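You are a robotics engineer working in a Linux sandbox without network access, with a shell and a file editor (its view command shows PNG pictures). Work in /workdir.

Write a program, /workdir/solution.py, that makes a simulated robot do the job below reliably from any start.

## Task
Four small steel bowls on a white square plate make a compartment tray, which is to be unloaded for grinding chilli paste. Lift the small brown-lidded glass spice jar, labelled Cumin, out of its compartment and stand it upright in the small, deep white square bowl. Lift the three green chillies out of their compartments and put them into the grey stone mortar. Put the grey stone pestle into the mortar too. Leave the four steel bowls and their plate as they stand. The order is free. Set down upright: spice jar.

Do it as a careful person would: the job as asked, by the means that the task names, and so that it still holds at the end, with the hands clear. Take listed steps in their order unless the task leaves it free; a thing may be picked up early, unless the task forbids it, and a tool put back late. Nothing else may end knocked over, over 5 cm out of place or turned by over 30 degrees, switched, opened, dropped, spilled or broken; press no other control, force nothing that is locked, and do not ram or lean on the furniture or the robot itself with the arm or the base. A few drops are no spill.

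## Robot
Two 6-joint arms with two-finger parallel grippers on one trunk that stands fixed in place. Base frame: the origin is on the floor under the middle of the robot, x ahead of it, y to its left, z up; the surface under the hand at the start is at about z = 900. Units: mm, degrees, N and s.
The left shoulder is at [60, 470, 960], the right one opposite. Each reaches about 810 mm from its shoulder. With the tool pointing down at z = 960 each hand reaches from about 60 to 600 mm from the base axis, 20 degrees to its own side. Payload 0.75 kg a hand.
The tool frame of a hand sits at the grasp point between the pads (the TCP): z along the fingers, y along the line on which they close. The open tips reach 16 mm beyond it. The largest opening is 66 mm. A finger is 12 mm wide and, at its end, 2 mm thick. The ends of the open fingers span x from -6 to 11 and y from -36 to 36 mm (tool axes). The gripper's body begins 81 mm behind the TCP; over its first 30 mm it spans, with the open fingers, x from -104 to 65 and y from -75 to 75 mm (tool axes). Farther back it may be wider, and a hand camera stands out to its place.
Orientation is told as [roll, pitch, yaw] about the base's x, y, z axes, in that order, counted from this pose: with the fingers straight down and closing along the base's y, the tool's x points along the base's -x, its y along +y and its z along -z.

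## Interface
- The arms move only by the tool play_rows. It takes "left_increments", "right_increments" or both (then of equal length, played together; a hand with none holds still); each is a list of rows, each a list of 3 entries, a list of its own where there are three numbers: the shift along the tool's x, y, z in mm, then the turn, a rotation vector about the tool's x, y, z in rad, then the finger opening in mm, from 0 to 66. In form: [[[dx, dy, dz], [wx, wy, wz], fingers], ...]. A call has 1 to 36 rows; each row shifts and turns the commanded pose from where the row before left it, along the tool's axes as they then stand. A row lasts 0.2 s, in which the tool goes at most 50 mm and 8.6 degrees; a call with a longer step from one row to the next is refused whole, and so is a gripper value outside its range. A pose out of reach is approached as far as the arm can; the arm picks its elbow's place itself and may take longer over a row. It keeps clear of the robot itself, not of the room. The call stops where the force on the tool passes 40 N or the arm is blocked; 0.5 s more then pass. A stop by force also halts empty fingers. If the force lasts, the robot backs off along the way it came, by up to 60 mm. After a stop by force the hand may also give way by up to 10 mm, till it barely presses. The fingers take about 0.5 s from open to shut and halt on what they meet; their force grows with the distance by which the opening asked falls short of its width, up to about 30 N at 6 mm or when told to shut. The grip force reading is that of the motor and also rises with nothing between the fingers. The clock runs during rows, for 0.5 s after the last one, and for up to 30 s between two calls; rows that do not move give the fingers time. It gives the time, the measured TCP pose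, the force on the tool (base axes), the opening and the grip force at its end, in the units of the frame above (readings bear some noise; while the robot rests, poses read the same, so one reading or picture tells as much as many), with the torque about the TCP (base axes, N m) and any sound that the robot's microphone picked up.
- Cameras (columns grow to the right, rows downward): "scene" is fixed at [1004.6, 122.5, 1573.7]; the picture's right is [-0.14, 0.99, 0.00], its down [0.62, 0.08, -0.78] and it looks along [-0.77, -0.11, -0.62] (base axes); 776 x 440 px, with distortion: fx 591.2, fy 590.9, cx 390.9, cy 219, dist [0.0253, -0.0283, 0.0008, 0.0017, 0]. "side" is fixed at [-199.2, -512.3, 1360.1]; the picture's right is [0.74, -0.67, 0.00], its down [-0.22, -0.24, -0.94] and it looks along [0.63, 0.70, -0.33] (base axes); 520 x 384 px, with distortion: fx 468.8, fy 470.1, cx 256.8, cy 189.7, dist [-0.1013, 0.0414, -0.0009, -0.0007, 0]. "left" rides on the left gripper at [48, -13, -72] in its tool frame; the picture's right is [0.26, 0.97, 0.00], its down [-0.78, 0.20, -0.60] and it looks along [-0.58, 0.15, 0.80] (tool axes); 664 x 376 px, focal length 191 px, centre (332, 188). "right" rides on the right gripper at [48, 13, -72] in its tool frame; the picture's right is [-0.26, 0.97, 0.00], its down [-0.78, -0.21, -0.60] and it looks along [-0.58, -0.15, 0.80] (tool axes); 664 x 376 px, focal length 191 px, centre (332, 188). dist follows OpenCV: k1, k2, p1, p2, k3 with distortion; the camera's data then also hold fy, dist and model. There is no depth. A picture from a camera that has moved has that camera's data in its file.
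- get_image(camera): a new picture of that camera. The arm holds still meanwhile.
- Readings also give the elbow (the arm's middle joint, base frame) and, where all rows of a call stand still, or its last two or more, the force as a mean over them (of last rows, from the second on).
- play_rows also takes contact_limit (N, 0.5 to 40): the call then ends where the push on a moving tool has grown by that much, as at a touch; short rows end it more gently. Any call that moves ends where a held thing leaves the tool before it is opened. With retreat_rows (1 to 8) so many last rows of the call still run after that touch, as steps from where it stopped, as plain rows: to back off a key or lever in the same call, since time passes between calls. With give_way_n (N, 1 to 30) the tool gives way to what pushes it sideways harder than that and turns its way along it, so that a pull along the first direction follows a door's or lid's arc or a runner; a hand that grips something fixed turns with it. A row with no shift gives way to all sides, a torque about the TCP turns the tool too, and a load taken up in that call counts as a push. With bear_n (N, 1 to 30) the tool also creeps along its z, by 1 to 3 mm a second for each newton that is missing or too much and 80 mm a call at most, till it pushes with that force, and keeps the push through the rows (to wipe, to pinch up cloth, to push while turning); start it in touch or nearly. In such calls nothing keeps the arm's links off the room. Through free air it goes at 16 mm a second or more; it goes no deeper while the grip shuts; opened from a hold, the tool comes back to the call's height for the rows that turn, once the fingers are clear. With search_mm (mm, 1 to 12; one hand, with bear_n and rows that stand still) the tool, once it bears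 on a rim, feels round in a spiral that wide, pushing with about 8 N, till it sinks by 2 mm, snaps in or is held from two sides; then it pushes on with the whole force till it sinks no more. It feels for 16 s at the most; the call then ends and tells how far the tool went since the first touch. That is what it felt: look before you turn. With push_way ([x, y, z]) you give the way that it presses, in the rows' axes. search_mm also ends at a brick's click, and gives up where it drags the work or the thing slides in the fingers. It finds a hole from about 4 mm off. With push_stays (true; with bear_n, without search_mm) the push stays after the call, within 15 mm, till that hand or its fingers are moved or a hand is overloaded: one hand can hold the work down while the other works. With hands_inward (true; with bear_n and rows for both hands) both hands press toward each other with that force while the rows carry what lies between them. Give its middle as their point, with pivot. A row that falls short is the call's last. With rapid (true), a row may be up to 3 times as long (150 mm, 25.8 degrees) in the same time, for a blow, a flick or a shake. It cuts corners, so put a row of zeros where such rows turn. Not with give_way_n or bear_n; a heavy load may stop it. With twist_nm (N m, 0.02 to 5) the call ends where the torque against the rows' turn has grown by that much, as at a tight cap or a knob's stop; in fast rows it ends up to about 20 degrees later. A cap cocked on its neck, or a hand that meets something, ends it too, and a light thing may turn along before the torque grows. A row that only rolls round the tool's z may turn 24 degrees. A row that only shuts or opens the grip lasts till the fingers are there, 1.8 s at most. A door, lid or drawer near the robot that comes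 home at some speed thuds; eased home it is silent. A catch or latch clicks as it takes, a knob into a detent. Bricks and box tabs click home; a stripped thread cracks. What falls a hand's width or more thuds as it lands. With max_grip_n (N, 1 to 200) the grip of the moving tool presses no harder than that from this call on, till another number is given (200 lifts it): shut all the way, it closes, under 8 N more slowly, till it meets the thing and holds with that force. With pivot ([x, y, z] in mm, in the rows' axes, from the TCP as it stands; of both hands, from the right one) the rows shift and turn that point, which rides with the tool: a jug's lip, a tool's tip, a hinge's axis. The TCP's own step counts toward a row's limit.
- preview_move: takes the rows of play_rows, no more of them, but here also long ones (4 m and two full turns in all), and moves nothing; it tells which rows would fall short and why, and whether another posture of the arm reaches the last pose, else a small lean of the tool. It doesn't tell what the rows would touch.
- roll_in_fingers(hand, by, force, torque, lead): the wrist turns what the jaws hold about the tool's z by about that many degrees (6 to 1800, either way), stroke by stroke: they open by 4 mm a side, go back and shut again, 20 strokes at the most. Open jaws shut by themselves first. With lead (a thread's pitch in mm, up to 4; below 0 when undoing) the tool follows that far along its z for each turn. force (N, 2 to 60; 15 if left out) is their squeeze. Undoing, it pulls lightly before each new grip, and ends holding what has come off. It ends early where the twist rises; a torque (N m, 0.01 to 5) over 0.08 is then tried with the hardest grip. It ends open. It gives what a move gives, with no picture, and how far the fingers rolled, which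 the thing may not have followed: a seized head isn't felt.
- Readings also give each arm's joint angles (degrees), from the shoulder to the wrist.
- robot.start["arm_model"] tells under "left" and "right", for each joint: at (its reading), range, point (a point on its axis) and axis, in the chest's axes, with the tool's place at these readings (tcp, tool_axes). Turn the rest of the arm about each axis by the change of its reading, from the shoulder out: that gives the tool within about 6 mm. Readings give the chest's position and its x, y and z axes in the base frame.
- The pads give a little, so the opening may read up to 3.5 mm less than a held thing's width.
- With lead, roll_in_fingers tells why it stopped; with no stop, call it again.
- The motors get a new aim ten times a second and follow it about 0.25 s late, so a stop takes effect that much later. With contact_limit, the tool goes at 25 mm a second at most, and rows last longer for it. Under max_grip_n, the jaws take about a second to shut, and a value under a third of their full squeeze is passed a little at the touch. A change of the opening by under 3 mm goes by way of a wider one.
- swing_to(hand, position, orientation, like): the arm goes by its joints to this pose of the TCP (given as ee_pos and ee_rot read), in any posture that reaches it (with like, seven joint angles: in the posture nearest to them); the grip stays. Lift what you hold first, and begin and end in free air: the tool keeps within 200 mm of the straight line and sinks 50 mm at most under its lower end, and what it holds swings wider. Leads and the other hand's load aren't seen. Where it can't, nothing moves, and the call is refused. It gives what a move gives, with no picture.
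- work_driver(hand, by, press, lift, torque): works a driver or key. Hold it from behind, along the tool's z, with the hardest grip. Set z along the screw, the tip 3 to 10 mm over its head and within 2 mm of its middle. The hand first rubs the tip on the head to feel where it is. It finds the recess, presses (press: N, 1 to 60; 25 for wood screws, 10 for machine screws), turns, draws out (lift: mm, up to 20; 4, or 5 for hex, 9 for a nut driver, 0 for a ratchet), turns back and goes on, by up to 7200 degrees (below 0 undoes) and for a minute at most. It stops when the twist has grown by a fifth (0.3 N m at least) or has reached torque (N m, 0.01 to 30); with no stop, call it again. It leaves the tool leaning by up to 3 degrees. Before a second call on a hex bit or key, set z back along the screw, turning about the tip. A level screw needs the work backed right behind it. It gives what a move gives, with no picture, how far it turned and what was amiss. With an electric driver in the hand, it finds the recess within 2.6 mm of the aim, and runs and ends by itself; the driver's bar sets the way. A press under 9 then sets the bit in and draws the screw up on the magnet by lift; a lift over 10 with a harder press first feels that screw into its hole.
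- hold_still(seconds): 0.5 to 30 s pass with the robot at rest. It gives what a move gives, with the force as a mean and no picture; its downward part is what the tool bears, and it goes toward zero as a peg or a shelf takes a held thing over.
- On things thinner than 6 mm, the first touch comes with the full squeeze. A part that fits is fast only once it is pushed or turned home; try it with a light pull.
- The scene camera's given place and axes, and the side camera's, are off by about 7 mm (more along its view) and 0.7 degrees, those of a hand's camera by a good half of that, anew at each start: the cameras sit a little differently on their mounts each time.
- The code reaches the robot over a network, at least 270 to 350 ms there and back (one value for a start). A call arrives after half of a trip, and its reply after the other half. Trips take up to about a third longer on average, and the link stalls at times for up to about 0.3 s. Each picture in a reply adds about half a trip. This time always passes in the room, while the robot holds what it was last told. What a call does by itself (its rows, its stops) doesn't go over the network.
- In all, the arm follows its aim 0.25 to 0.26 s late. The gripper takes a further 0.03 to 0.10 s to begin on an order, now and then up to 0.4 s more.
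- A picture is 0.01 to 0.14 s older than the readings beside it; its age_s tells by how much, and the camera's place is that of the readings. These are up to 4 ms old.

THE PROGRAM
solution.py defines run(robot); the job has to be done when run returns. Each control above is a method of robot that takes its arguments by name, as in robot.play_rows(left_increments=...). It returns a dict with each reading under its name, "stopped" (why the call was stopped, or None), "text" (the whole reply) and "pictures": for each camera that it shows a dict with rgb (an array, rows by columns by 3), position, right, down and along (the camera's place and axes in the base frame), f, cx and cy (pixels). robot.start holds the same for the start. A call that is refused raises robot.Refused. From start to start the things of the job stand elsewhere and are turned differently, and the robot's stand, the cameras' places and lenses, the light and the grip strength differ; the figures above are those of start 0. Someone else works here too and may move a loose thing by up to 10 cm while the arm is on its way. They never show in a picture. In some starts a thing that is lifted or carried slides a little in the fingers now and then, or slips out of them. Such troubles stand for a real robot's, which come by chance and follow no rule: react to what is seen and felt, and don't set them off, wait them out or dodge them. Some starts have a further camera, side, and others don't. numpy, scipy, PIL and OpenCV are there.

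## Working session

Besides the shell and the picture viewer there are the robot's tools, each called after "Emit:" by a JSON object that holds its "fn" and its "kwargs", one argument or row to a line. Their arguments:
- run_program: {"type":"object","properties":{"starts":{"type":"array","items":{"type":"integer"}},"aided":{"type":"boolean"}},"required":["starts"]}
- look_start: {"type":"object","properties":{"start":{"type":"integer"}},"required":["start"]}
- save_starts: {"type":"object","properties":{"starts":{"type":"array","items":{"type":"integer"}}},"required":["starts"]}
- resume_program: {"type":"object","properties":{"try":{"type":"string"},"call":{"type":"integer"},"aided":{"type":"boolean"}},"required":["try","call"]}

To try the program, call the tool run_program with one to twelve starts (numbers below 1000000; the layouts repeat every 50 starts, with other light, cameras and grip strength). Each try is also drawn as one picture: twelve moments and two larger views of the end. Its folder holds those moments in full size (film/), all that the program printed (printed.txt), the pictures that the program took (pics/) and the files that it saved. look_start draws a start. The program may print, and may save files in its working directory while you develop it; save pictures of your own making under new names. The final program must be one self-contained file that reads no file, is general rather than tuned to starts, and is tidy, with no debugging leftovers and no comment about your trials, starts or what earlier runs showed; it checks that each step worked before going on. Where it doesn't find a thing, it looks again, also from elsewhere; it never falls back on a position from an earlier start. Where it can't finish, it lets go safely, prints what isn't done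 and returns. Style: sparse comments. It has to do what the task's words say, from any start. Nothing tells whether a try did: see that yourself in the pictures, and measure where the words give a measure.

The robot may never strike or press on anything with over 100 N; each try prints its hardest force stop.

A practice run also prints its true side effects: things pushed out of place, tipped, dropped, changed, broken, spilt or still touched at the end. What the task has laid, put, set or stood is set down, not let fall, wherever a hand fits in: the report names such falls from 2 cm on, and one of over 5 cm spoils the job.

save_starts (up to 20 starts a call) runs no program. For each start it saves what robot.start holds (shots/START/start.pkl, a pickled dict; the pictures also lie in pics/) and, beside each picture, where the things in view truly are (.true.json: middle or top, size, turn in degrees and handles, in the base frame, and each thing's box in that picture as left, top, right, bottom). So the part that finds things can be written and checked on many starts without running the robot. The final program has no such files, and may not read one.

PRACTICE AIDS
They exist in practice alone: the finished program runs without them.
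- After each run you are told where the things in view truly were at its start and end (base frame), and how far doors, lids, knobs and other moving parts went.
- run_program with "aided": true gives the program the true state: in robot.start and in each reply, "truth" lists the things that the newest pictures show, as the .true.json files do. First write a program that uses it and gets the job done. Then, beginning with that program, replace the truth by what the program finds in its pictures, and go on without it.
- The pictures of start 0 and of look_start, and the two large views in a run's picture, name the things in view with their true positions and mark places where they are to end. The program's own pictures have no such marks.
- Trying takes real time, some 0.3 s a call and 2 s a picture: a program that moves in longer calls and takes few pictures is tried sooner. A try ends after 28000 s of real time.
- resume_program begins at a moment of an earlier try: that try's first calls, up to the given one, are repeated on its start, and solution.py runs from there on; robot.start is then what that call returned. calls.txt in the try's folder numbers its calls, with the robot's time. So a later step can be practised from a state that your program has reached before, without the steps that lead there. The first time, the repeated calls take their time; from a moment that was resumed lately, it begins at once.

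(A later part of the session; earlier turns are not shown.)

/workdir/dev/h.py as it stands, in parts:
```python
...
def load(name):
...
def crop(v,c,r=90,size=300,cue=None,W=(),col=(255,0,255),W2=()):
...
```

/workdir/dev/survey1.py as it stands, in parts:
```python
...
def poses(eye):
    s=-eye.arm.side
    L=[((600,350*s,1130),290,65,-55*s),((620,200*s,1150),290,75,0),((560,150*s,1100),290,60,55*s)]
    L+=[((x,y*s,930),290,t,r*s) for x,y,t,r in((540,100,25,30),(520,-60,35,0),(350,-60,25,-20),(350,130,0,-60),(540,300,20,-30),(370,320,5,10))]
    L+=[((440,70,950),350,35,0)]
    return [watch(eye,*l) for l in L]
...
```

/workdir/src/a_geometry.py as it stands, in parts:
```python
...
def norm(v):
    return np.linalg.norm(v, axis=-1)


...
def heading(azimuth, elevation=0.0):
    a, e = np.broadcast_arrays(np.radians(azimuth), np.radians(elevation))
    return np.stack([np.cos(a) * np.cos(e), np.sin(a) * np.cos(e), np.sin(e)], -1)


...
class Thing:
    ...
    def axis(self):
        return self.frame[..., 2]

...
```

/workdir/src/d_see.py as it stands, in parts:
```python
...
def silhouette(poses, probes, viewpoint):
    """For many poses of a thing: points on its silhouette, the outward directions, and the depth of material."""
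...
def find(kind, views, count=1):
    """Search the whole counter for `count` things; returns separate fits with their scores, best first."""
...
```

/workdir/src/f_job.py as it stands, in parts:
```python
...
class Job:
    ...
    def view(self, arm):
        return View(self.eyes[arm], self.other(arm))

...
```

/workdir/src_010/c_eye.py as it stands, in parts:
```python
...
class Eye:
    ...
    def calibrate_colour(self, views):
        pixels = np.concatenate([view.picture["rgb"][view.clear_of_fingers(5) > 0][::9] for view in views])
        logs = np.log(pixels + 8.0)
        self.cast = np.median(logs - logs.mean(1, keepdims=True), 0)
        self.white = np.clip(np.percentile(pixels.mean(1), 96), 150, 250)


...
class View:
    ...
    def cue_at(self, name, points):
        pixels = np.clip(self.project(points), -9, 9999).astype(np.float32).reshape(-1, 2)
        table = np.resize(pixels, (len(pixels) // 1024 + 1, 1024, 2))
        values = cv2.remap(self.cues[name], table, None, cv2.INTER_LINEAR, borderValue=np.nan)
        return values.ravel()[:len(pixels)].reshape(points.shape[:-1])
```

Emit:
{"fn": "run_program", "kwargs": {
  "starts": [50,51,52,53,54,56,57,58,59,60],
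  "aided": true
}}

```text
start 50: the program did not end by itself; ended at 269 s after 110 calls; force stops 0; side effects: chilli was let fall 4 cm into its place; picture: runs/015_start50/film.png
truly, at the start (base frame, mm): spice jar middle [403.0, -73.0, 957.0], turned -90.0 degrees; square bowl middle [326.0, 71.0, 929.0], turned 1.0 degrees; chilli middle [403.0, -167.0, 949.0], turned -90.0 degrees; mortar middle [521.0, 117.0, 945.0], turned -89.0 degrees; chilli middle [497.0, -73.0, 949.0], turned -90.0 degrees; chilli middle [497.0, -167.0, 949.0], turned -90.0 degrees; pestle middle [371.0, 267.0, 919.0], turned 107.0 degrees; lid middle [403.0, -73.0, 1001.0], turned -90.0 degrees; small steel bowl middle [403.0, -73.0, 921.0], turned -90.0 degrees; small steel bowl middle [403.0, -167.0, 921.0], turned -90.0 degrees; square plate middle [450.0, -120.0, 908.0], turned -90.0 degrees; small steel bowl middle [497.0, -73.0, 921.0], turned -90.0 degrees; small steel bowl middle [497.0, -167.0, 921.0], turned -90.0 degrees; chilli paste bowl middle [585.0, 297.0, 918.0], turned -90.0 degrees
truly, at the end (base frame, mm): spice jar middle [320.0, 68.0, 953.0], turned -90.0 degrees; square bowl middle [326.0, 71.0, 929.0], turned 1.0 degrees; chilli middle [403.0, -167.0, 949.0], turned -90.0 degrees; mortar middle [521.0, 117.0, 945.0], turned -89.0 degrees; chilli middle [514.0, 76.0, 984.0], turned -100.0 degrees; chilli middle [492.0, 91.0, 981.0], turned 66.0 degrees; pestle middle [371.0, 267.0, 919.0], turned 107.0 degrees; small steel bowl middle [403.0, -167.0, 921.0], turned -90.0 degrees; small steel bowl middle [403.0, -73.0, 921.0], turned -90.0 degrees; small steel bowl middle [497.0, -167.0, 921.0], turned -89.0 degrees; square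 plate middle [450.0, -120.0, 908.0], turned -90.0 degrees; lid middle [320.0, 68.0, 997.0], turned -90.0 degrees; small steel bowl middle [497.0, -73.0, 921.0], turned -90.0 degrees; chilli paste bowl middle [585.0, 297.0, 918.0], turned -90.0 degrees; steel tumbler middle [694.0, -287.0, 953.0], turned -90.0 degrees; peeled garlic clove middle [560.0, -429.0, 908.0]
truly, parts that move: socket switch turns from -8 (shut) to 8 (open) degrees: 8 at the start, 8 to 8 on the way, 8 at the end; top right counter unit drawer slides from 0 (shut) to 475 (open) mm: 0 at the start, 0 to 0 on the way, 0 at the end

start 51: the program did not end by itself; ended at 378 s after 158 calls; force stops 0; side effects: chilli was dropped, not set down; chilli was let fall 9 cm into its place; picture: runs/015_start51/film.png
truly, at the start (base frame, mm): spice jar middle [403.0, -123.0, 957.0], turned -90.0 degrees; square bowl middle [310.0, 94.0, 929.0], turned 87.0 degrees; chilli middle [403.0, -217.0, 949.0], turned -90.0 degrees; mortar middle [504.0, 59.0, 945.0], turned 160.0 degrees; chilli middle [497.0, -123.0, 949.0], turned -90.0 degrees; chilli middle [497.0, -217.0, 949.0], turned -90.0 degrees; pestle middle [382.0, 271.0, 919.0], turned 61.0 degrees; lid middle [403.0, -123.0, 1001.0], turned -90.0 degrees; small steel bowl middle [403.0, -217.0, 921.0], turned -90.0 degrees; small steel bowl middle [403.0, -123.0, 921.0], turned -90.0 degrees; square plate middle [450.0, -170.0, 908.0], turned -90.0 degrees; small steel bowl middle [497.0, -217.0, 921.0], turned -90.0 degrees; small steel bowl middle [497.0, -123.0, 921.0], turned -90.0 degrees; measuring jug middle [650.0, 585.0, 972.0], turned -110.0 degrees; chilli paste bowl middle [585.0, 247.0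, 918.0], turned -90.0 degrees
truly, at the end (base frame, mm): spice jar middle [309.0, 95.0, 953.0], turned -69.0 degrees; square bowl middle [310.0, 94.0, 929.0], turned 87.0 degrees; chilli middle [403.0, -217.0, 949.0], turned -90.0 degrees; mortar middle [504.0, 59.0, 945.0], turned 160.0 degrees; chilli middle [483.0, 29.0, 981.0], turned 32.0 degrees; chilli middle [507.0, 71.0, 959.0], turned -142.0 degrees; pestle middle [382.0, 271.0, 919.0], turned 61.0 degrees; peeled garlic clove middle [560.0, -478.0, 908.0]; garlic bowl middle [570.0, -480.0, 912.0], turned -90.0 degrees; peeled garlic clove middle [580.0, -481.0, 908.0]; socket switch middle [532.0, -730.0, 1109.0], turned to 8.0 degrees (shut -8.0, open 8.0); small steel bowl middle [497.0, -217.0, 921.0], turned -90.0 degrees; small steel bowl middle [403.0, -217.0, 921.0], turned -90.0 degrees; steel tumbler middle [694.0, -337.0, 953.0], turned -90.0 degrees; square plate middle [450.0, -170.0, 908.0], turned -90.0 degrees; measuring jug middle [650.0, 585.0, 972.0], turned -110.0 degrees
truly, parts that move: socket switch turns from -8 (shut) to 8 (open) degrees: 8 at the start, 8 to 8 on the way, 8 at the end
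the right arm stopped: stopped in row 17 (right hand): the held thing left the tool; the commanded pose is now the measured one

start 52: the program ran to its end; ended at 630 s after 239 calls; force stops 0; side effects: none; picture: runs/015_start52/film.png
truly, at the start (base frame, mm): spice jar middle [403.0, -123.0, 957.0], turned -90.0 degrees; square bowl middle [313.0, 63.0, 929.0], turned -89.0 degrees; chilli middle [403.0, -217.0, 949.0], turned -90.0 degrees; mortar middle [492.0, 60.0, 945.0], turned 177.0 degrees; chilli middle [497.0, -123.0, 949.0], turned -90.0 degrees; chilli middle [497.0, -217.0, 949.0], turned -90.0 degrees; pestle middle [405.0, 297.0, 919.0], turned -113.0 degrees; lid middle [403.0, -123.0, 1001.0], turned -90.0 degrees; small steel bowl middle [403.0, -217.0, 921.0], turned -90.0 degrees; small steel bowl middle [403.0, -123.0, 921.0], turned -90.0 degrees; square plate middle [450.0, -170.0, 908.0], turned -90.0 degrees; small steel bowl middle [497.0, -217.0, 921.0], turned -90.0 degrees; small steel bowl middle [497.0, -123.0, 921.0], turned -90.0 degrees; chilli paste bowl middle [585.0, 247.0, 918.0], turned -90.0 degrees
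truly, at the end (base frame, mm): spice jar middle [314.0, 67.0, 953.0], turned -67.0 degrees; square bowl middle [313.0, 63.0, 929.0], turned -89.0 degrees; chilli middle [486.0, 27.0, 969.0], turned 140.0 degrees; mortar middle [492.0, 60.0, 945.0], turned 178.0 degrees; chilli middle [493.0, 70.0, 961.0], turned 66.0 degrees; chilli middle [487.0, 93.0, 971.0], turned -138.0 degrees; pestle middle [526.0, 39.0, 995.0], turned 135.0 degrees; socket switch middle [532.0, -730.0, 1109.0], turned to 8.0 degrees (shut -8.0, open 8.0); peeled garlic clove middle [560.0, -478.0, 908.0]; garlic bowl middle [570.0, -480.0, 912.0], turned -90.0 degrees; peeled garlic clove middle [580.0, -481.0, 908.0]; mixer plug middle [610.0, -723.0, 1110.0], turned -180.0 degrees; small steel bowl middle [403.0, -217.0, 921.0], turned -90.0 degrees; measuring jug middle [650.0, 585.0, 972.0], turned -110.0 degrees; small steel bowl middle [497.0, -217.0, 921.0], turned -90.0 degrees; chilli paste bowl middle [585.0, 247.0, 918.0], turned -90.0 degrees
truly, parts that move: socket switch turns from -8 (shut) to 8 (open) degrees: 8 at the start, 8 to 8 on the way, 8 at the end; top left counter unit drawer slides from 0 (shut) to 475 (open) mm: 0 at the start, 0 to 0 on the way, 0 at the end
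the pestle has moved

start 53: the program ran to its end; ended at 605 s after 203 calls; force stops 0; side effects: none; picture: runs/015_start53/film.png
truly, at the start (base frame, mm): spice jar middle [403.0, -123.0, 957.0], turned -90.0 degrees; square bowl middle [336.0, 57.0, 929.0], turned 121.0 degrees; chilli middle [403.0, -217.0, 949.0], turned -90.0 degrees; mortar middle [519.0, 38.0, 945.0], turned -9.0 degrees; chilli middle [497.0, -123.0, 949.0], turned -90.0 degrees; chilli middle [497.0, -217.0, 949.0], turned -90.0 degrees; pestle middle [397.0, 273.0, 919.0], turned -6.0 degrees; lid middle [403.0, -123.0, 1001.0], turned -90.0 degrees; small steel bowl middle [403.0, -217.0, 921.0], turned -90.0 degrees; small steel bowl middle [403.0, -123.0, 921.0], turned -90.0 degrees; square plate middle [450.0, -170.0, 908.0], turned -90.0 degrees; small steel bowl middle [497.0, -217.0, 921.0], turned -90.0 degrees; small steel bowl middle [497.0, -123.0, 921.0], turned -90.0 degrees; chilli paste bowl middle [585.0, 247.0, 918.0], turned -90.0 degrees
truly, at the end (base frame, mm): spice jar middle [329.0, 49.0, 953.0], turned -73.0 degrees; square bowl middle [336.0, 57.0, 929.0], turned 121.0 degrees; chilli middle [483.0, 20.0, 984.0], turned 35.0 degrees; mortar middle [519.0, 38.0, 945.0], turned -9.0 degrees; chilli middle [510.0, 63.0, 968.0], turned -138.0 degrees; chilli middle [535.0, 72.0, 977.0], turned -136.0 degrees; pestle middle [499.0, 49.0, 980.0], turned -43.0 degrees; socket switch middle [532.0, -730.0, 1109.0], turned to 8.0 degrees (shut -8.0, open 8.0); peeled garlic clove middle [560.0, -479.0, 908.0]; garlic bowl middle [570.0, -480.0, 912.0], turned -90.0 degrees; peeled garlic clove middle [580.0, -481.0, 908.0];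 mixer plug middle [610.0, -723.0, 1110.0], turned 180.0 degrees; small steel bowl middle [403.0, -217.0, 921.0], turned -90.0 degrees; measuring jug middle [650.0, 585.0, 972.0], turned -110.0 degrees; small steel bowl middle [497.0, -217.0, 921.0], turned -90.0 degrees; chilli paste bowl middle [585.0, 247.0, 918.0], turned -90.0 degrees
truly, parts that move: socket switch turns from -8 (shut) to 8 (open) degrees: 8 at the start, 8 to 8 on the way, 8 at the end; top left counter unit drawer slides from 0 (shut) to 475 (open) mm: 0 at the start, 0 to 0 on the way, 0 at the end

start 54: the program ran to its end; ended at 659 s after 242 calls; force stops 0; side effects: none; picture: runs/015_start54/film.png
truly, at the start (base frame, mm): spice jar middle [403.0, -123.0, 957.0], turned -90.0 degrees; square bowl middle [312.0, 70.0, 929.0], turned 176.0 degrees; chilli middle [403.0, -217.0, 949.0], turned -90.0 degrees; mortar middle [518.0, 30.0, 945.0], turned 179.0 degrees; chilli middle [497.0, -123.0, 949.0], turned -90.0 degrees; chilli middle [497.0, -217.0, 949.0], turned -90.0 degrees; pestle middle [371.0, 224.0, 919.0], turned 143.0 degrees; lid middle [403.0, -123.0, 1001.0], turned -90.0 degrees; small steel bowl middle [403.0, -217.0, 921.0], turned -90.0 degrees; small steel bowl middle [403.0, -123.0, 921.0], turned -90.0 degrees; square plate middle [450.0, -170.0, 908.0], turned -90.0 degrees; small steel bowl middle [497.0, -217.0, 921.0], turned -90.0 degrees; small steel bowl middle [497.0, -123.0, 921.0], turned -90.0 degrees; measuring jug middle [650.0, 585.0, 972.0], turned -110.0 degrees; chilli paste bowl middle [585.0, 247.0, 918.0], turned -90.0 degrees
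truly, at the end (base frame, mm): spice jar middle [308.0, 72.0, 953.0], turned -87.0 degrees; square bowl middle [311.0, 69.0, 929.0], turned 177.0 degrees; chilli middle [491.0, 19.0, 966.0], turned 85.0 degrees; mortar middle [518.0, 30.0, 945.0], turned 179.0 degrees; chilli middle [550.0, 44.0, 978.0], turned -117.0 degrees; chilli middle [541.0, 60.0, 976.0], turned -132.0 degrees; pestle middle [537.0, 3.0, 992.0], turned 138.0 degrees; peeled garlic clove middle [560.0, -478.0, 908.0]; garlic bowl middle [570.0, -480.0, 912.0], turned -90.0 degrees; peeled garlic clove middle [580.0, -481.0, 908.0]; small steel bowl middle [403.0, -217.0, 921.0], turned -90.0 degrees; measuring jug middle [650.0, 585.0, 972.0], turned -110.0 degrees; small steel bowl middle [497.0, -217.0, 921.0], turned -90.0 degrees; chilli paste bowl middle [585.0, 247.0, 918.0], turned -90.0 degrees; square plate middle [450.0, -170.0, 908.0], turned -90.0 degrees; top right counter unit drawer middle [503.0, -495.0, 779.0], slid to 0.0 (shut 0.0, open 475.0)
truly, parts that move: socket switch turns from -8 (shut) to 8 (open) degrees: 8 at the start, 8 to 8 on the way, 8 at the end; top right counter unit drawer slides from 0 (shut) to 475 (open) mm: 0 at the start, 0 to 0 on the way, 0 at the end
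the pestle has moved

start 56: the program ran to its end; ended at 608 s after 204 calls; force stops 0; side effects: none; picture: runs/015_start56/film.png
truly, at the start (base frame, mm): spice jar middle [403.0, -123.0, 957.0], turned -90.0 degrees; square bowl middle [324.0, 28.0, 929.0], turned 179.0 degrees; chilli middle [403.0, -217.0, 949.0], turned -90.0 degrees; mortar middle [496.0, 78.0, 945.0], turned 34.0 degrees; chilli middle [497.0, -123.0, 949.0], turned -90.0 degrees; chilli middle [497.0, -217.0, 949.0], turned -90.0 degrees; pestle middle [388.0, 295.0, 919.0], turned -176.0 degrees; lid middle [403.0, -123.0, 1001.0], turned -90.0 degrees; small steel bowl middle [403.0, -217.0, 921.0], turned -90.0 degrees; small steel bowl middle [403.0, -123.0, 921.0], turned -90.0 degrees; square plate middle [450.0, -170.0, 908.0], turned -90.0 degrees; small steel bowl middle [497.0, -217.0, 921.0], turned -90.0 degrees; small steel bowl middle [497.0, -123.0, 921.0], turned -90.0 degrees; chilli paste bowl middle [585.0, 247.0, 918.0], turned -90.0 degrees
truly, at the end (base frame, mm): spice jar middle [320.0, 34.0, 953.0], turned -89.0 degrees; square bowl middle [324.0, 28.0, 929.0], turned 179.0 degrees; chilli middle [526.0, 66.0, 970.0], turned -142.0 degrees; mortar middle [496.0, 78.0, 945.0], turned 34.0 degrees; chilli middle [509.0, 88.0, 962.0], turned 33.0 degrees; chilli middle [507.0, 109.0, 973.0], turned -135.0 degrees; pestle middle [513.0, 56.0, 991.0], turned 163.0 degrees; socket switch middle [532.0, -730.0, 1109.0], turned to 8.0 degrees (shut -8.0, open 8.0); peeled garlic clove middle [560.0, -478.0, 908.0]; garlic bowl middle [570.0, -480.0, 912.0], turned -90.0 degrees; peeled garlic clove middle [580.0, -481.0, 908.0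]; mixer plug middle [610.0, -723.0, 1110.0], turned -180.0 degrees; small steel bowl middle [403.0, -217.0, 921.0], turned -90.0 degrees; measuring jug middle [650.0, 585.0, 972.0], turned -110.0 degrees; small steel bowl middle [497.0, -217.0, 921.0], turned -90.0 degrees; chilli paste bowl middle [585.0, 247.0, 918.0], turned -90.0 degrees
truly, parts that move: socket switch turns from -8 (shut) to 8 (open) degrees: 8 at the start, 8 to 8 on the way, 8 at the end; top left counter unit drawer slides from 0 (shut) to 475 (open) mm: 0 at the start, 0 to 0 on the way, 0 at the end

start 57: the program ran to its end; ended at 532 s after 201 calls; force stops 0; side effects: none; picture: runs/015_start57/film.png
truly, at the start (base frame, mm): spice jar middle [403.0, -123.0, 957.0], turned -90.0 degrees; square bowl middle [345.0, 50.0, 929.0], turned -90.0 degrees; chilli middle [403.0, -217.0, 949.0], turned -90.0 degrees; mortar middle [486.0, 87.0, 945.0], turned -88.0 degrees; chilli middle [497.0, -123.0, 949.0], turned -90.0 degrees; chilli middle [497.0, -217.0, 949.0], turned -90.0 degrees; pestle middle [327.0, 201.0, 919.0], turned -140.0 degrees; lid middle [403.0, -123.0, 1001.0], turned -90.0 degrees; small steel bowl middle [403.0, -217.0, 921.0], turned -90.0 degrees; small steel bowl middle [403.0, -123.0, 921.0], turned -90.0 degrees; square plate middle [450.0, -170.0, 908.0], turned -90.0 degrees; small steel bowl middle [497.0, -217.0, 921.0], turned -90.0 degrees; small steel bowl middle [497.0, -123.0, 921.0], turned -90.0 degrees; measuring jug middle [650.0, 585.0, 972.0], turned -110.0 degrees; chilli paste bowl middle [585.0, 247.0, 918.0], turned -90.0 degrees
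truly, at the end (base frame, mm): spice jar middle [346.0, 46.0, 953.0], turned -74.0 degrees; square bowl middle [345.0, 50.0, 929.0], turned -90.0 degrees; chilli middle [461.0, 123.0, 977.0], turned -104.0 degrees; mortar middle [486.0, 87.0, 945.0], turned -88.0 degrees; chilli middle [482.0, 71.0, 962.0], turned -114.0 degrees; chilli middle [505.0, 119.0, 974.0], turned -176.0 degrees; pestle middle [520.0, 72.0, 1000.0], turned 147.0 degrees; peeled garlic clove middle [560.0, -478.0, 908.0]; garlic bowl middle [570.0, -480.0, 912.0], turned -90.0 degrees; peeled garlic clove middle [580.0, -481.0, 908.0]; mixer plug middle [610.0, -723.0, 1110.0], turned -180.0 degrees; small steel bowl middle [403.0, -217.0, 921.0], turned -90.0 degrees; measuring jug middle [650.0, 585.0, 972.0], turned -110.0 degrees; small steel bowl middle [497.0, -217.0, 921.0], turned -90.0 degrees; chilli paste bowl middle [585.0, 247.0, 918.0], turned -90.0 degrees; square plate middle [450.0, -170.0, 908.0], turned -90.0 degrees
truly, parts that move: socket switch turns from -8 (shut) to 8 (open) degrees: 8 at the start, 8 to 8 on the way, 8 at the end; top right counter unit drawer slides from 0 (shut) to 475 (open) mm: 0 at the start, 0 to 0 on the way, 0 at the end; top left counter unit drawer slides from 0 (shut) to 475 (open) mm: 0 at the start, 0 to 0 on the way, 0 at the end; left counter cupboard door turns from 0 (shut) to 108 (open) degrees: 0 at the start, 0 to 0 on the way, 0 at the end

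start 58: the simulator could not run this start; take another

start 59: the program did not end by itself; ended at 351 s after 153 calls; force stops 0; side effects: none; picture: runs/015_start59/film.png
truly, at the start (base frame, mm): spice jar middle [453.0, -123.0, 957.0], turned -90.0 degrees; square bowl middle [373.0, 87.0, 929.0], turned 172.0 degrees; chilli middle [453.0, -217.0, 949.0], turned -90.0 degrees; mortar middle [564.0, 64.0, 945.0], turned -110.0 degrees; chilli middle [547.0, -123.0, 949.0], turned -90.0 degrees; chilli middle [547.0, -217.0, 949.0], turned -90.0 degrees; pestle middle [417.0, 245.0, 919.0], turned 90.0 degrees; lid middle [453.0, -123.0, 1001.0], turned -90.0 degrees; small steel bowl middle [453.0, -123.0, 921.0], turned -90.0 degrees; small steel bowl middle [453.0, -217.0, 921.0], turned -90.0 degrees; square plate middle [500.0, -170.0, 908.0], turned -90.0 degrees; small steel bowl middle [547.0, -123.0, 921.0], turned -90.0 degrees; small steel bowl middle [547.0, -217.0, 921.0], turned -90.0 degrees
truly, at the end (base frame, mm): spice jar middle [372.0, 88.0, 953.0], turned -71.0 degrees; square bowl middle [373.0, 87.0, 929.0], turned 172.0 degrees; chilli middle [563.0, 24.0, 983.0], turned 107.0 degrees; mortar middle [564.0, 64.0, 945.0], turned -110.0 degrees; chilli middle [538.0, 41.0, 977.0], turned -126.0 degrees; chilli middle [576.0, 95.0, 974.0], turned -135.0 degrees; pestle middle [417.0, 245.0, 919.0], turned 90.0 degrees; lid middle [372.0, 88.0, 997.0], turned -71.0 degrees; socket switch middle [582.0, -730.0, 1109.0], turned to 8.0 degrees (shut -8.0, open 8.0); peeled garlic clove middle [610.0, -479.0, 908.0]; garlic bowl middle [620.0, -480.0, 912.0], turned -90.0 degrees; small steel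 bowl middle [453.0, -217.0, 921.0], turned -90.0 degrees; peeled garlic clove middle [630.0, -481.0, 908.0]; mixer plug middle [660.0, -723.0, 1110.0], turned 180.0 degrees; small steel bowl middle [547.0, -217.0, 921.0], turned -90.0 degrees; chilli paste bowl middle [635.0, 247.0, 918.0], turned -90.0 degrees
truly, parts that move: socket switch turns from -8 (shut) to 8 (open) degrees: 8 at the start, 8 to 8 on the way, 8 at the end

start 60: the program ran to its end; ended at 630 s after 206 calls; force stops 0; side effects: none; picture: runs/015_start60/film.png
truly, at the start (base frame, mm): spice jar middle [453.0, -73.0, 957.0], turned -90.0 degrees; square bowl middle [370.0, 92.0, 929.0], turned 21.0 degrees; chilli middle [453.0, -167.0, 949.0], turned -90.0 degrees; mortar middle [538.0, 105.0, 945.0], turned 90.0 degrees; chilli middle [547.0, -73.0, 949.0], turned -90.0 degrees; chilli middle [547.0, -167.0, 949.0], turned -90.0 degrees; pestle middle [441.0, 277.0, 919.0], turned -159.0 degrees; lid middle [453.0, -73.0, 1001.0], turned -90.0 degrees; small steel bowl middle [453.0, -167.0, 921.0], turned -90.0 degrees; small steel bowl middle [453.0, -73.0, 921.0], turned -90.0 degrees; square plate middle [500.0, -120.0, 908.0], turned -90.0 degrees; small steel bowl middle [547.0, -167.0, 921.0], turned -90.0 degrees; small steel bowl middle [547.0, -73.0, 921.0], turned -90.0 degrees
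truly, at the end (base frame, mm): spice jar middle [370.0, 96.0, 953.0], turned -86.0 degrees; square bowl middle [370.0, 92.0, 929.0], turned 21.0 degrees; chilli middle [521.0, 98.0, 960.0], turned 78.0 degrees; mortar middle [538.0, 105.0, 945.0], turned 90.0 degrees; chilli middle [549.0, 72.0, 977.0], turned -130.0 degrees; chilli middle [504.0, 87.0, 975.0], turned 90.0 degrees; pestle middle [522.0, 130.0, 984.0], turned -35.0 degrees; mixer plug middle [660.0, -673.0, 1110.0], turned 180.0 degrees; peeled garlic clove middle [610.0, -429.0, 908.0]; garlic bowl middle [620.0, -430.0, 912.0], turned -90.0 degrees; peeled garlic clove middle [630.0, -431.0, 908.0]; small steel bowl middle [453.0, -167.0, 921.0], turned -90.0 degrees; lid middle [370.0, 96.0, 997.0], turned -86.0 degrees; chilli paste bowl middle [635.0, 297.0, 918.0], turned -90.0 degrees; measuring jug middle [700.0, 635.0, 972.0], turned -110.0 degrees; small steel bowl middle [547.0, -167.0, 921.0], turned -89.0 degrees
truly, parts that move: socket switch turns from -8 (shut) to 8 (open) degrees: 8 at the start, 8 to 8 on the way, 8 at the end; top right counter unit drawer slides from 0 (shut) to 475 (open) mm: 0 at the start, 0 to 0 on the way, 0 at the end; top left counter unit drawer slides from 0 (shut) to 475 (open) mm: 0 at the start, 0 to 0 on the way, 0 at the end
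```

```bash
cd /workdir && dev/S 015
```

```text
== 015_start50 4 picks, down: 3.5F7 1.3F7 37.3F19 

== 015_start51 3 picks, down: 6.9F16 5.1F3 
 295 REPLY stopped in row 17 (right hand): the held thing left the tool; the commanded pose is now the measure
 295 SETBACK the right arm stopped: stopped in row 17 (right hand): the held thing left the tool; the commande

== 015_start52 6 picks, down: 3.1F11 1.2F4 2.4F6 1.F7 3.7F9 
 392 SETBACK the pestle has moved
s[1 4 953]903 c[-6 -33 969]914 c[1 10 961]914 c[-5 33 971]915 p[34 -21 995]915 
== 015_start53 5 picks, down: 0.9F6 0.3F8 1.9F7 4.1F8 -0.F4 
s[-7 -8 953]903 c[-36 -18 984]922 c[-9 25 968]913 c[16 34 977]920 p[-20 11 980]916 
== 015_start54 6 picks, down: 7.9F10 5.7F6 13.9F20 0.2F7 4.1F2 
 423 MOVED pestle [ 15. -59. 0.] yaw 143.0 151.0 v60
 423 SETBACK the pestle has moved
s[-3 3 953]903 c[-27 -11 966]913 c[32 14 978]917 c[23 30 976]921 p[19 -27 992]916 
== 015_start56 5 picks, down: 5.F8 2.3F18 3.1F8 3.6F9 15.5F13 
s[-4 6 953]903 c[30 -12 970]918 c[13 10 962]916 c[11 31 973]917 p[17 -22 991]924 
== 015_start57 5 picks, down: 2.F8 2.1F6 0.8F6 -0.9F5 15.4F9 
s[1 -4 953]903 c[-25 36 977]919 c[-4 -16 962]915 c[19 32 974]918 p[34 -15 1000]939 
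== 015_start58 5 picks, down: 8.4F10 3.F8 4.8F7 5.5F5 2.F5 

== 015_start59 4 picks, down: 6.1F5 -0.5F11 5.7F6 20.F11 

== 015_start60 5 picks, down: 3.8F6 -0.4F5 35.3F19 13.4F11 5.5F5 
s[0 4 953]903 c[-17 -7 960]913 c[11 -33 977]918 c[-34 -18 975]916 p[-16 25 984]918 
```

```bash
cd /workdir && for s in 50 51 58 59; do echo "== $s"; ls runs/015_start$s; cat runs/015_start$s/printed.txt | tail -5; tail -3 runs/015_start$s/log.txt | cut -c1-150; done; grep END runs/015*/log.txt runs/010*/log.txt; free -m; cat /sys/fs/cgroup/memory.max /sys/fs/cgroup/memory.events 2>/dev/null; grep -h " plan " runs/015_start53/log.txt
```

```text
== 50
calls.txt
film
film.png
log.txt
pics
printed.txt
solution.py
 253 PICK chilli(398,-180,953) az-87 el-7 err[-5,-13,4] y-90 t1 z939-960 call 106
 253     plan right 23 -20 [ 47.  31.  65. -11.  95. -46.]  3.8s
 268     inspect v42 0.84 chilli(399,-178,951) az-90 el0 err[-4,-11,2] y-90 t1 z939-960 0.99/1.0 1.00/1.0
== 51
calls.txt
film
film.png
log.txt
pics
printed.txt
solution.py
the right arm stopped: stopped in row 17 (right hand): the held thing left the tool; the commanded pose is now the measured one
 359   find chilli v60/12 | 0.84 chilli(403,-223,952) az-89 el0 err[0,-6,3] y-90 t1 z939-959 | 0.33 chilli(499,72,960) az-32 el-43 err[-8,1,1] y-142 t
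 359   find pestle v60/12 | 0.32 pestle(380,272,917) az59 el2 err[-2,1,-2] y61 t0 z900-939 | 0.31 
 359 STOCK doubt 3 loose ['chilli'] placed ['jar', 'chilli']
== 58
log.txt
pics
printed.txt
solution.py
 413     grip 37.6 -> 37.2 [ 573.2   23.3 1021.2]
 416       move release miss [0.1 0.4 4.9] g 37.2 F25
 419       move release miss [-0.1  0.1  8.6] g 57.3 F9
== 59
calls.txt
film
film.png
log.txt
pics
printed.txt
solution.py
 349   find bowl v59/12 0.72 bowl(371,87,900) err[-2,0,0]
 349   find mortar v59/12 0.38 mortar(563,65,900) err[-1,1,0]
 349   find jar v59/12 | 0.53 jar(370,89,952) az0 el90 err[-2,1,-1] y-71 t0 z903-1003 | 0.25 
runs/015_start52/log.txt: 629 END cpu 137
runs/015_start53/log.txt: 604 END cpu 125
runs/015_start54/log.txt: 657 END cpu 135
runs/015_start56/log.txt: 607 END cpu 124
runs/015_start57/log.txt: 531 END cpu 125
runs/015_start60/log.txt: 628 END cpu 119
runs/010_start10/log.txt: 445 END cpu 32
runs/010_start11/log.txt:1382 END cpu 288
runs/010_start2/log.txt: 440 END cpu 41
runs/010_start3/log.txt: 630 END cpu 59
runs/010_start4/log.txt: 972 END cpu 203
runs/010_start5/log.txt: 518 END cpu 53
               total        used        free      shared  buff/cache   available
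Mem:            3984         354        3415          13         439        3630
Swap:              0           0           0
  82     plan right 5 12 [ 46.   3. 117.   0.   9.  -0.]  0.1s
 108     plan right -5 12 [ 46.   4. 117.   0.   9.  -0.]  0.1s
 146     plan right 17 -10 [ 31.  34.  59.   0.  89. -59.]  1.2s
 160     plan right 5 -20 [ 37.  32.  63. -12.  85. -51.]  1.3s
 197     plan right 36 -10 [ 42.  38.  55.  -7.  78. -52.]  2.4s
 208     plan right 26 -10 [ 42.  38.  54.  -7.  78. -55.]  2.2s
 248     plan right 17 -20 [ 46.  29.  71. -16.  97. -46.]  1.7s
 262     plan right 7 -20 [ 46.  29.  71. -16.  97. -43.]  2.1s
 396     plan left 5 -32 [-33.   7. 108.  -0.  67. 154.]  0.7s
 424     plan left -5 -32 [-33.   7. 108.  -0.  66. 154.]  0.7s
```

```bash
dmesg 2>&1 | grep -i "killed process" | tail -5 | cut -c1-200; cd /workdir; du -sh runs; df -h . | tail -1; W=165 dev/L 015_start50 190 253 "move pick"; W=165 dev/L 015_start51 255 296 "move pick"
```

```text
2.8G	runs
/dev/vda        252G  4.3G   77G   6% /
 194 PICK chilli(493,-87,945) az-91 el6 err[0,-21,0] y-103 t22 z921-969 call 82
 194 plan right 65 20 [ 35. 37. 58. 14. 74. 123.] 3.4s
 208 inspect v33 0.82 chilli(486,-75,943) az-100 el-3 err[-7,-9,-2] y-103 t22 z921-969 0.95/1.0 0.96/1.0
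 208 plan right 63 20 [ 32. 39. 56. 27. 77. 131.] 2.6s
 215 pick v34 0.88 chilli(487,-70,943) az-102 el-6 err[-6,-4,-2] y-103 t22 z921-969 0.96/1.0 0.97/1.0 0.96/0.9
 218 pick v35 0.89 chilli(487,-69,941) az-101 el-5 err[-6,-3,-4] y-103 t22 z921-969 0.96/1.0 0.97/0.8 0.97/0.9
 223 grip 0.0 -> 16.1 [484.5 -93.1 945.9]
 225 check_load v36 0.66 chilli(485,-69,1010) az-100 el-6 err[-5,-2,-6] y-105 t22 z988-1045 0.78/0.5
 225 place [49. 41. 66. -8. -3. 17.] [ 525.8 72. 1011.2] chilli(532,82,988) az-89 el77
 232 check_load v37 0.72 chilli(531,85,1086) az-90 el74 err[4,-1,-2] y-45 t89 z1025-1150 0.93/0.7
 232 find mortar v38/1 0.34 mortar(521,109,900) err[0,-8,0]
 232 place [ 50. 38. 74. -1. -11. 2.] [ 505. 69.1 1010.3] chilli(514,80,988) az-119 el75
 236 check_load v39 0.70 chilli(514,81,1081) az-120 el75 err[4,-1,-1] y-80 t93 z1019-1144 0.93/0.7
 236 find mortar v40/1 0.32 mortar(520,110,900) err[-1,-7,0]
 236 place [ 50. 38. 74. -1. -11. 2.] [ 504.8 69.1 1010.5] chilli(514,81,988) az-119 el75
 243 move set_down miss [ 1.9 -1.2 37.3] g 16.0 F19
 247 grip 30.1 -> 30.2 [ 508.5 66.6 1052. ]
 253 PICK chilli(398,-180,953) az-87 el-7 err[-5,-13,4] y-90 t1 z939-960 call 106
 253 plan right 23 -20 [ 47. 31. 65. -11. 95. -46.] 3.8s
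 257 grip 22.3 -> 22.1 [ 499.2 77.3 1005.4]
 263 PICK chilli(494,-125,948) az-88 el1 err[-7,-2,2] y-87 t13 z930-963 call 110
 263 plan right 35 -10 [ 42. 37. 55. -7. 78. -50.] 3.0s
 275 inspect v45 0.83 chilli(498,-124,942) az-84 el-2 err[-3,-1,-4] y-87 t13 z930-963 0.99/1.0 0.96/1.0
 275 plan right 30 -10 [ 42. 38. 54. -7. 78. -52.] 1.4s
 280 pick v46 0.87 chilli(498,-123,942) az-84 el-2 err[-3,0,-4] y-87 t13 z930-963 0.97/1.0 0.96/1.0 0.93/0.7
 283 pick v47 0.88 chilli(498,-123,941) az-84 el-3 err[-3,0,-5] y-87 t13 z930-963 0.95/1.0 0.92/0.7 0.91/0.9
 288 grip 0.0 -> 13.5 [ 495.2 -110.4 947.5]
 290 check_load v48 0.52 chilli(498,-123,1008) az-83 el-3 err[0,1,-6] y-86 t11 z994-1034 0.75/0.6
 290 place [50. 41. 60. -1. 18. 1.] [513.5 76.2 993.2] chilli(515,76,979) az-126 el-60
 295 REPLY stopped in row 17 (right hand): the held thing left the tool; the commanded pose is now the measured one [('heard', 'thud')] 65.9 0.0 [375.1, 173.2, 1191.
 295 SETBACK the right arm stopped: stopped in row 17 (right hand): the held thing left the tool; the commanded pose is now the measured one
```

```bash
cd /workdir; grep -h "find pestle" runs/015_start5[0-9]/log.txt runs/015_start60/log.txt | grep "v17" | awk 'NR%2==0' | sed -E 's/pestle\([^|]*//g; s/  */ /g' | tr '\n' ';'; echo; W=165 dev/L 015_start52 355 393 "move pick\|find [bmjc]"; for r in 008_start1 010_start11 010_start2 015_start51 015_start54; do echo -n "$r: "; grep -o "^ *[0-9]* *grip 0.0 -> [0-9.]*\|^ *[0-9]* *move \(pick\|deliver\|set_down\).* g [0-9.]*" runs/$r/log.txt | awk '{if($2=="grip"){on=1;printf " | %s:%s",$1,$NF} else if(on){printf " %s:%s",$1,$NF; if($3=="set_down")on=0}}' | cut -c1-420; echo; done
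```

```text
 81 find pestle v17/12 | 0.61 | 0.32 ; 77 find pestle v17/12 | 0.34 | 0.31 ; 78 find pestle v17/12 | 0.54 | 0.28 ; 82 find pestle v17/12 | 0.51 | 0.29 ; 75 find pestle v17/12 | 0.55 | 0.29 ; 80 find pestle v17/12 | 0.47 | 0.29 ; 76 find pestle v17/12 | 0.61 | 0.28 ; 75 find pestle v17/12 | 0.56 | 0.29 ; 80 find pestle v17/12 | 0.44 | 0.30 ; 80 find pestle v17/12 | 0.48 ;
 358 inspect v59 0.66 pestle(401,300,922) az-113 el3 err[-4,3,3] y-113 t0 z900-939 0.81/1.0 0.79/1.0
 358 plan left -2 -32 [-19. 9. 106. -7. 64. -82.] 0.8s
 392 pick v60 0.32 pestle(401,300,922) az-113 el3 err[36,-36,7] y-128 t144 z882-948 0.81/1.0 0.79/1.0 -0.03/0.7
 392 SETBACK the pestle has moved
008_start1:  | 201:39.3 204:39.3 247:39.3 250:39.3 | 291:14.1 293:14.1 301:14.1 305:14.1 | 342:12.3 345:12.3 364:12.2 367:12.2 | 401:26.2 404:26.2 414:26.2 417:26.2 | 521:12.5 523:12.4 544:12.4 548:12.4 | 580:12.8 583:12.8 592:12.7 596:11.2

010_start11:  | 114:41.3 117:38.3 125:38.3 129:37.3 | 163:14.3 165:14.4 179:14.4 182:14.4 | 217:12.4 220:12.3 230:12.3 233:7.6 | 270:4.0 273:4.0 283:4.0 287:4.0 | 498:13.0 500:13.0 509:13.0 513:13.0 | 668:25.6 671:0.3 824:51.9 826:51.9 | 828:26.0 831:26.0 842:26.0 846:26.1

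010_start2:  | 110:41.1 113:37.7 120:37.7 124:37.7 | 154:14.2 156:14.2 163:13.7 167:10.3 | 199:11.6 201:11.6 211:11.6 214:11.6 | 246:15.8 248:15.8 261:15.8 264:15.8 | 352:26.3 355:26.3 367:26.3 370:26.3

015_start51:  | 183:41.2 186:41.2 195:41.2 198:41.2 | 238:8.3 240:8.3 250:8.3 252:8.3 | 288:13.5 290:13.5

015_start54:  | 112:42.3 115:42.3 133:42.3 136:42.3 | 174:13.4 176:13.4 185:13.4 188:13.4 | 223:14.1 225:14.1 233:14.1 237:14.0 | 277:11.0 280:11.0 292:11.0 296:11.0 | 559:26.4 562:26.4 572:26.4 576:26.4
```

```bash
cd /workdir/dev; export OMP_NUM_THREADS=1 OPENBLAS_NUM_THREADS=1; awk '$2>335 && $2<396' ../runs/015_start52/calls.txt | tr '\n' ';'; echo; W=165 ./L 015_start54 395 424 "move pick\|find [bmjc]"; cat > k1.py <<'E'
from h import *
A,E,V,L=load('015_start52')
for i in (58,59,60): print(V[i].clock,V[i].read_joints,V[i].read_pose[0],[u for u in V[i].truth if u['name']=='pestle'])
ims=[crop(V[i],(390,310,920),130,240) for i in (59,60)]
A,E,V,L=load('015_start56')
ims+=[crop(V[i],(388,295,920),110,240,c) for i in (12,17) for c in (None,'stone')]
ps=sorted(glob.glob('/workdir/runs/015_start51/pics/*left.png')); print(len(ps),ps[:5])
im=np.hstack([cv2.imread(ps[i]) for i in (4,9)])[:240]
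cv2.imwrite('g1.png',np.vstack([np.hstack(ims)[:,:1328],im]))
E
python k1.py
```

```text
148 336.8 s play_rows;149 337.1 s get_image;150 340.7 s play_rows;151 341.0 s get_image;152 346.1 s play_rows;153 351.4 s play_rows;154 352.2 s get_image;155 358.1 s play_rows;156 388.4 s get_image;157 392.7 s play_rows;158 393.2 s get_image;159 395.4 s play_rows;
 419 inspect v59 0.68 pestle(372,225,915) az142 el2 err[1,1,-4] y143 t0 z900-939 0.79/1.0 0.84/1.0
 419 plan left -3 -18 [-38. 25. 83. 0. 86. -1.] 0.7s
 423 MOVED pestle [ 15. -59. 0.] yaw 143.0 151.0 v60
 423 pick v60 0.32 pestle(372,225,916) az142 el2 err[-14,60,-3] y151 t18 z895-944 0.79/1.0 0.84/1.0 0.00/0.8
 423 SETBACK the pestle has moved
351.4 [-26.2 -39.1 127.   -1.   55.   -1.5] [ 307.7  345.  1081.7] [{'name': 'pestle', 'centre': [405.0, 297.0, 919.0], 'size': [151.0, 39.0, 39.0], 'yaw': -113.0, 'tilt': 0, 'foot_top_z': [900.0, 939.0], 'handles': [[417.0, 324.0, 916.0]]}]
358.1 [-25.2   4.3  75.6  -1.1  98.7 -83. ] [ 404.1  304.1 1107.2] [{'name': 'pestle', 'centre': [405.0, 297.0, 919.0], 'size': [151.0, 39.0, 39.0], 'yaw': -113.0, 'tilt': 0, 'foot_top_z': [900.0, 939.0], 'handles': [[417.0, 324.0, 916.0]]}]
392.7 [-16.8   3.4  96.8  -7.5  76.9 -84. ] [ 418.9  335.2 1004.8] [{'name': 'pestle', 'centre': [365.0, 336.0, 915.0], 'size': [151.0, 39.0, 39.0], 'yaw': -128.0, 'tilt': 144, 'foot_top_z': [882.0, 948.0], 'handles': [[382.0, 362.0, 916.0]]}]
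24 ['/workdir/runs/015_start51/pics/000_left.png', '/workdir/runs/015_start51/pics/028_left.png', '/workdir/runs/015_start51/pics/031_left.png', '/workdir/runs/015_start51/pics/033_left.png', '/workdir/runs/015_start51/pics/036_left.png']
```

View /workdir/dev/g1.png

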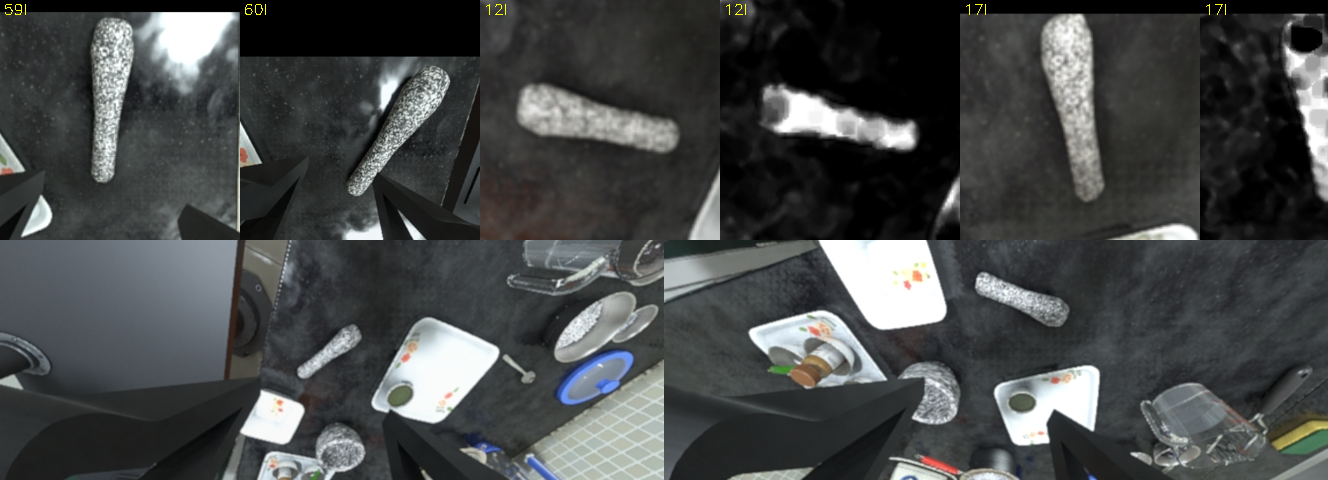

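```bash
cd /workdir/dev; export OMP_NUM_THREADS=1 OPENBLAS_NUM_THREADS=1; cat > k2.py <<'E'
from h import *
import h
P=PROBES['pestle']['stone']; M=MARKS['pestle']; PM=PROBES['mortar']['stone']
K=[0]
def evidence(poses, view, slack):
    contrasts = []
    for cue, probes in PROBES[poses.kind].items():
        points, outward, depth = silhouette(poses, probes, view.position)
        margin = slack + 1.2 * norm(points - view.position)[..., None] / view.eye.focal
        inside = view.cue_at(cue, points - np.minimum(margin, depth) * outward); out=view.cue_at(cue, points + margin * outward)
        contrasts.append(inside - out - K[0]*out**2)
    contrasts = np.concatenate(contrasts, 1)
    return np.nansum(contrasts, 1) / contrasts.shape[1], np.isfinite(contrasts).mean(1)
h.evidence=evidence
for r in sys.argv[1:]:
  A,E,V,L=load(r); W=V[3:9]+V[12:18]; V=None; u=[u for v in W for u in v.truth if u['name']=='pestle'][0]; raw=[v.picture['rgb'] for v in W]; out=[]
  for g in (1,1.35):
    for v,im in zip(W,raw): v.picture['rgb']=np.clip(im*g,0,255).astype(np.uint8); v.__dict__.pop('cues',0)
    for e in E.values(): e.calibrate_colour([v for v in W if v.eye is e])
    for cue,k in (('stone',0),('solid',0.5),('solid',1)):
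        PROBES['pestle']={cue:P}; MARKS['pestle']=(cue,*M[1:]); K[0]=k
        F=find('pestle',W); T=[(s,t) for t,s in F if norm(t.centre-u['centre'])<15]; X=[(s,t) for t,s in F if norm(t.centre-u['centre'])>15]
        out.append('%.2f%s/%.2f'%(T[0][0] if T else 0,'!' if T and T[0][1].axis@heading(u['yaw'])<.99 else '',X[0][0] if X else 0)+('@%d,%d'%tuple(X[0][1].centre[:2]) if X and g==1 and k<1 else ''))
    out.append('|')
  print(r[-2:],*out)
E
(python k2.py 015_start52 015_start53 015_start54 015_start56 > a.txt & python k2.py 015_start57 015_start60 010_start5 010_start10 > b.txt; wait); cat a.txt b.txt; awk '$2>288 && $2<310' ../runs/015_start51/calls.txt | tr '\n' ';'; grep " right \[" ../runs/015_start51/log.txt; grep "find chilli v60" ../runs/015_start51/log.txt
```

```text
52 0.54/0.28@677,-521 0.57/0.32@549,-205 0.56/0.23 | 0.00/0.28 0.56/0.21 0.54/0.06 |
53 0.51/0.29@676,-518 0.56/0.32@550,-202 0.54/0.22 | 0.25/0.30 0.54/0.23 0.52/0.11 |
54 0.55/0.29@687,-513 0.52/0.24@553,-200 0.49/0.12 | 0.00/0.27 0.45/0.10 0.41/0.00 |
56 0.47/0.29@677,-521 0.54/0.28@551,-211 0.52/0.17 | 0.00/0.29 0.51/0.17 0.48/0.13 |
57 0.61/0.28@666,-530 0.54/0.30@549,-206 0.52/0.20 | 0.55/0.26 0.55/0.23 0.52/0.17 |
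60 0.48/0.00 0.51/0.24@597,-157 0.49/0.12 | 0.36/0.27 0.55/0.09 0.52/0.06 |
t5 0.44/0.30@688,-503 0.53/0.28@550,-202 0.52/0.20 | 0.44/0.29 0.59/0.21 0.57/0.08 |
10 0.51/0.24@750,-442 0.51/0.26@600,-152 0.49/0.16 | 0.46/0.23 0.55/0.17 0.52/0.06 |
120 288.1 s play_rows;121 290.5 s play_rows;122 290.9 s get_image;123 295.5 s play_rows;124 297.2 s play_rows;125 299.5 s play_rows;126 302.9 s play_rows;127 305.7 s play_rows;128 309.6 s play_rows;  77 right [ 0.5 -0.2  0.3 -1.1 -0.6  1.7] [-2.1  0.  -1.9]
 359   find chilli v60/12 | 0.84 chilli(403,-223,952) az-89 el0 err[0,-6,3] y-90 t1 z939-959 | 0.33 chilli(499,72,960) az-32 el-43 err[-8,1,1] y-142 t139 z913-1006 | 0.24 chilli(478,34,985) az-64 el-15 err[-5,5,4] y32 t80 z919-1044 | 0.23 
```

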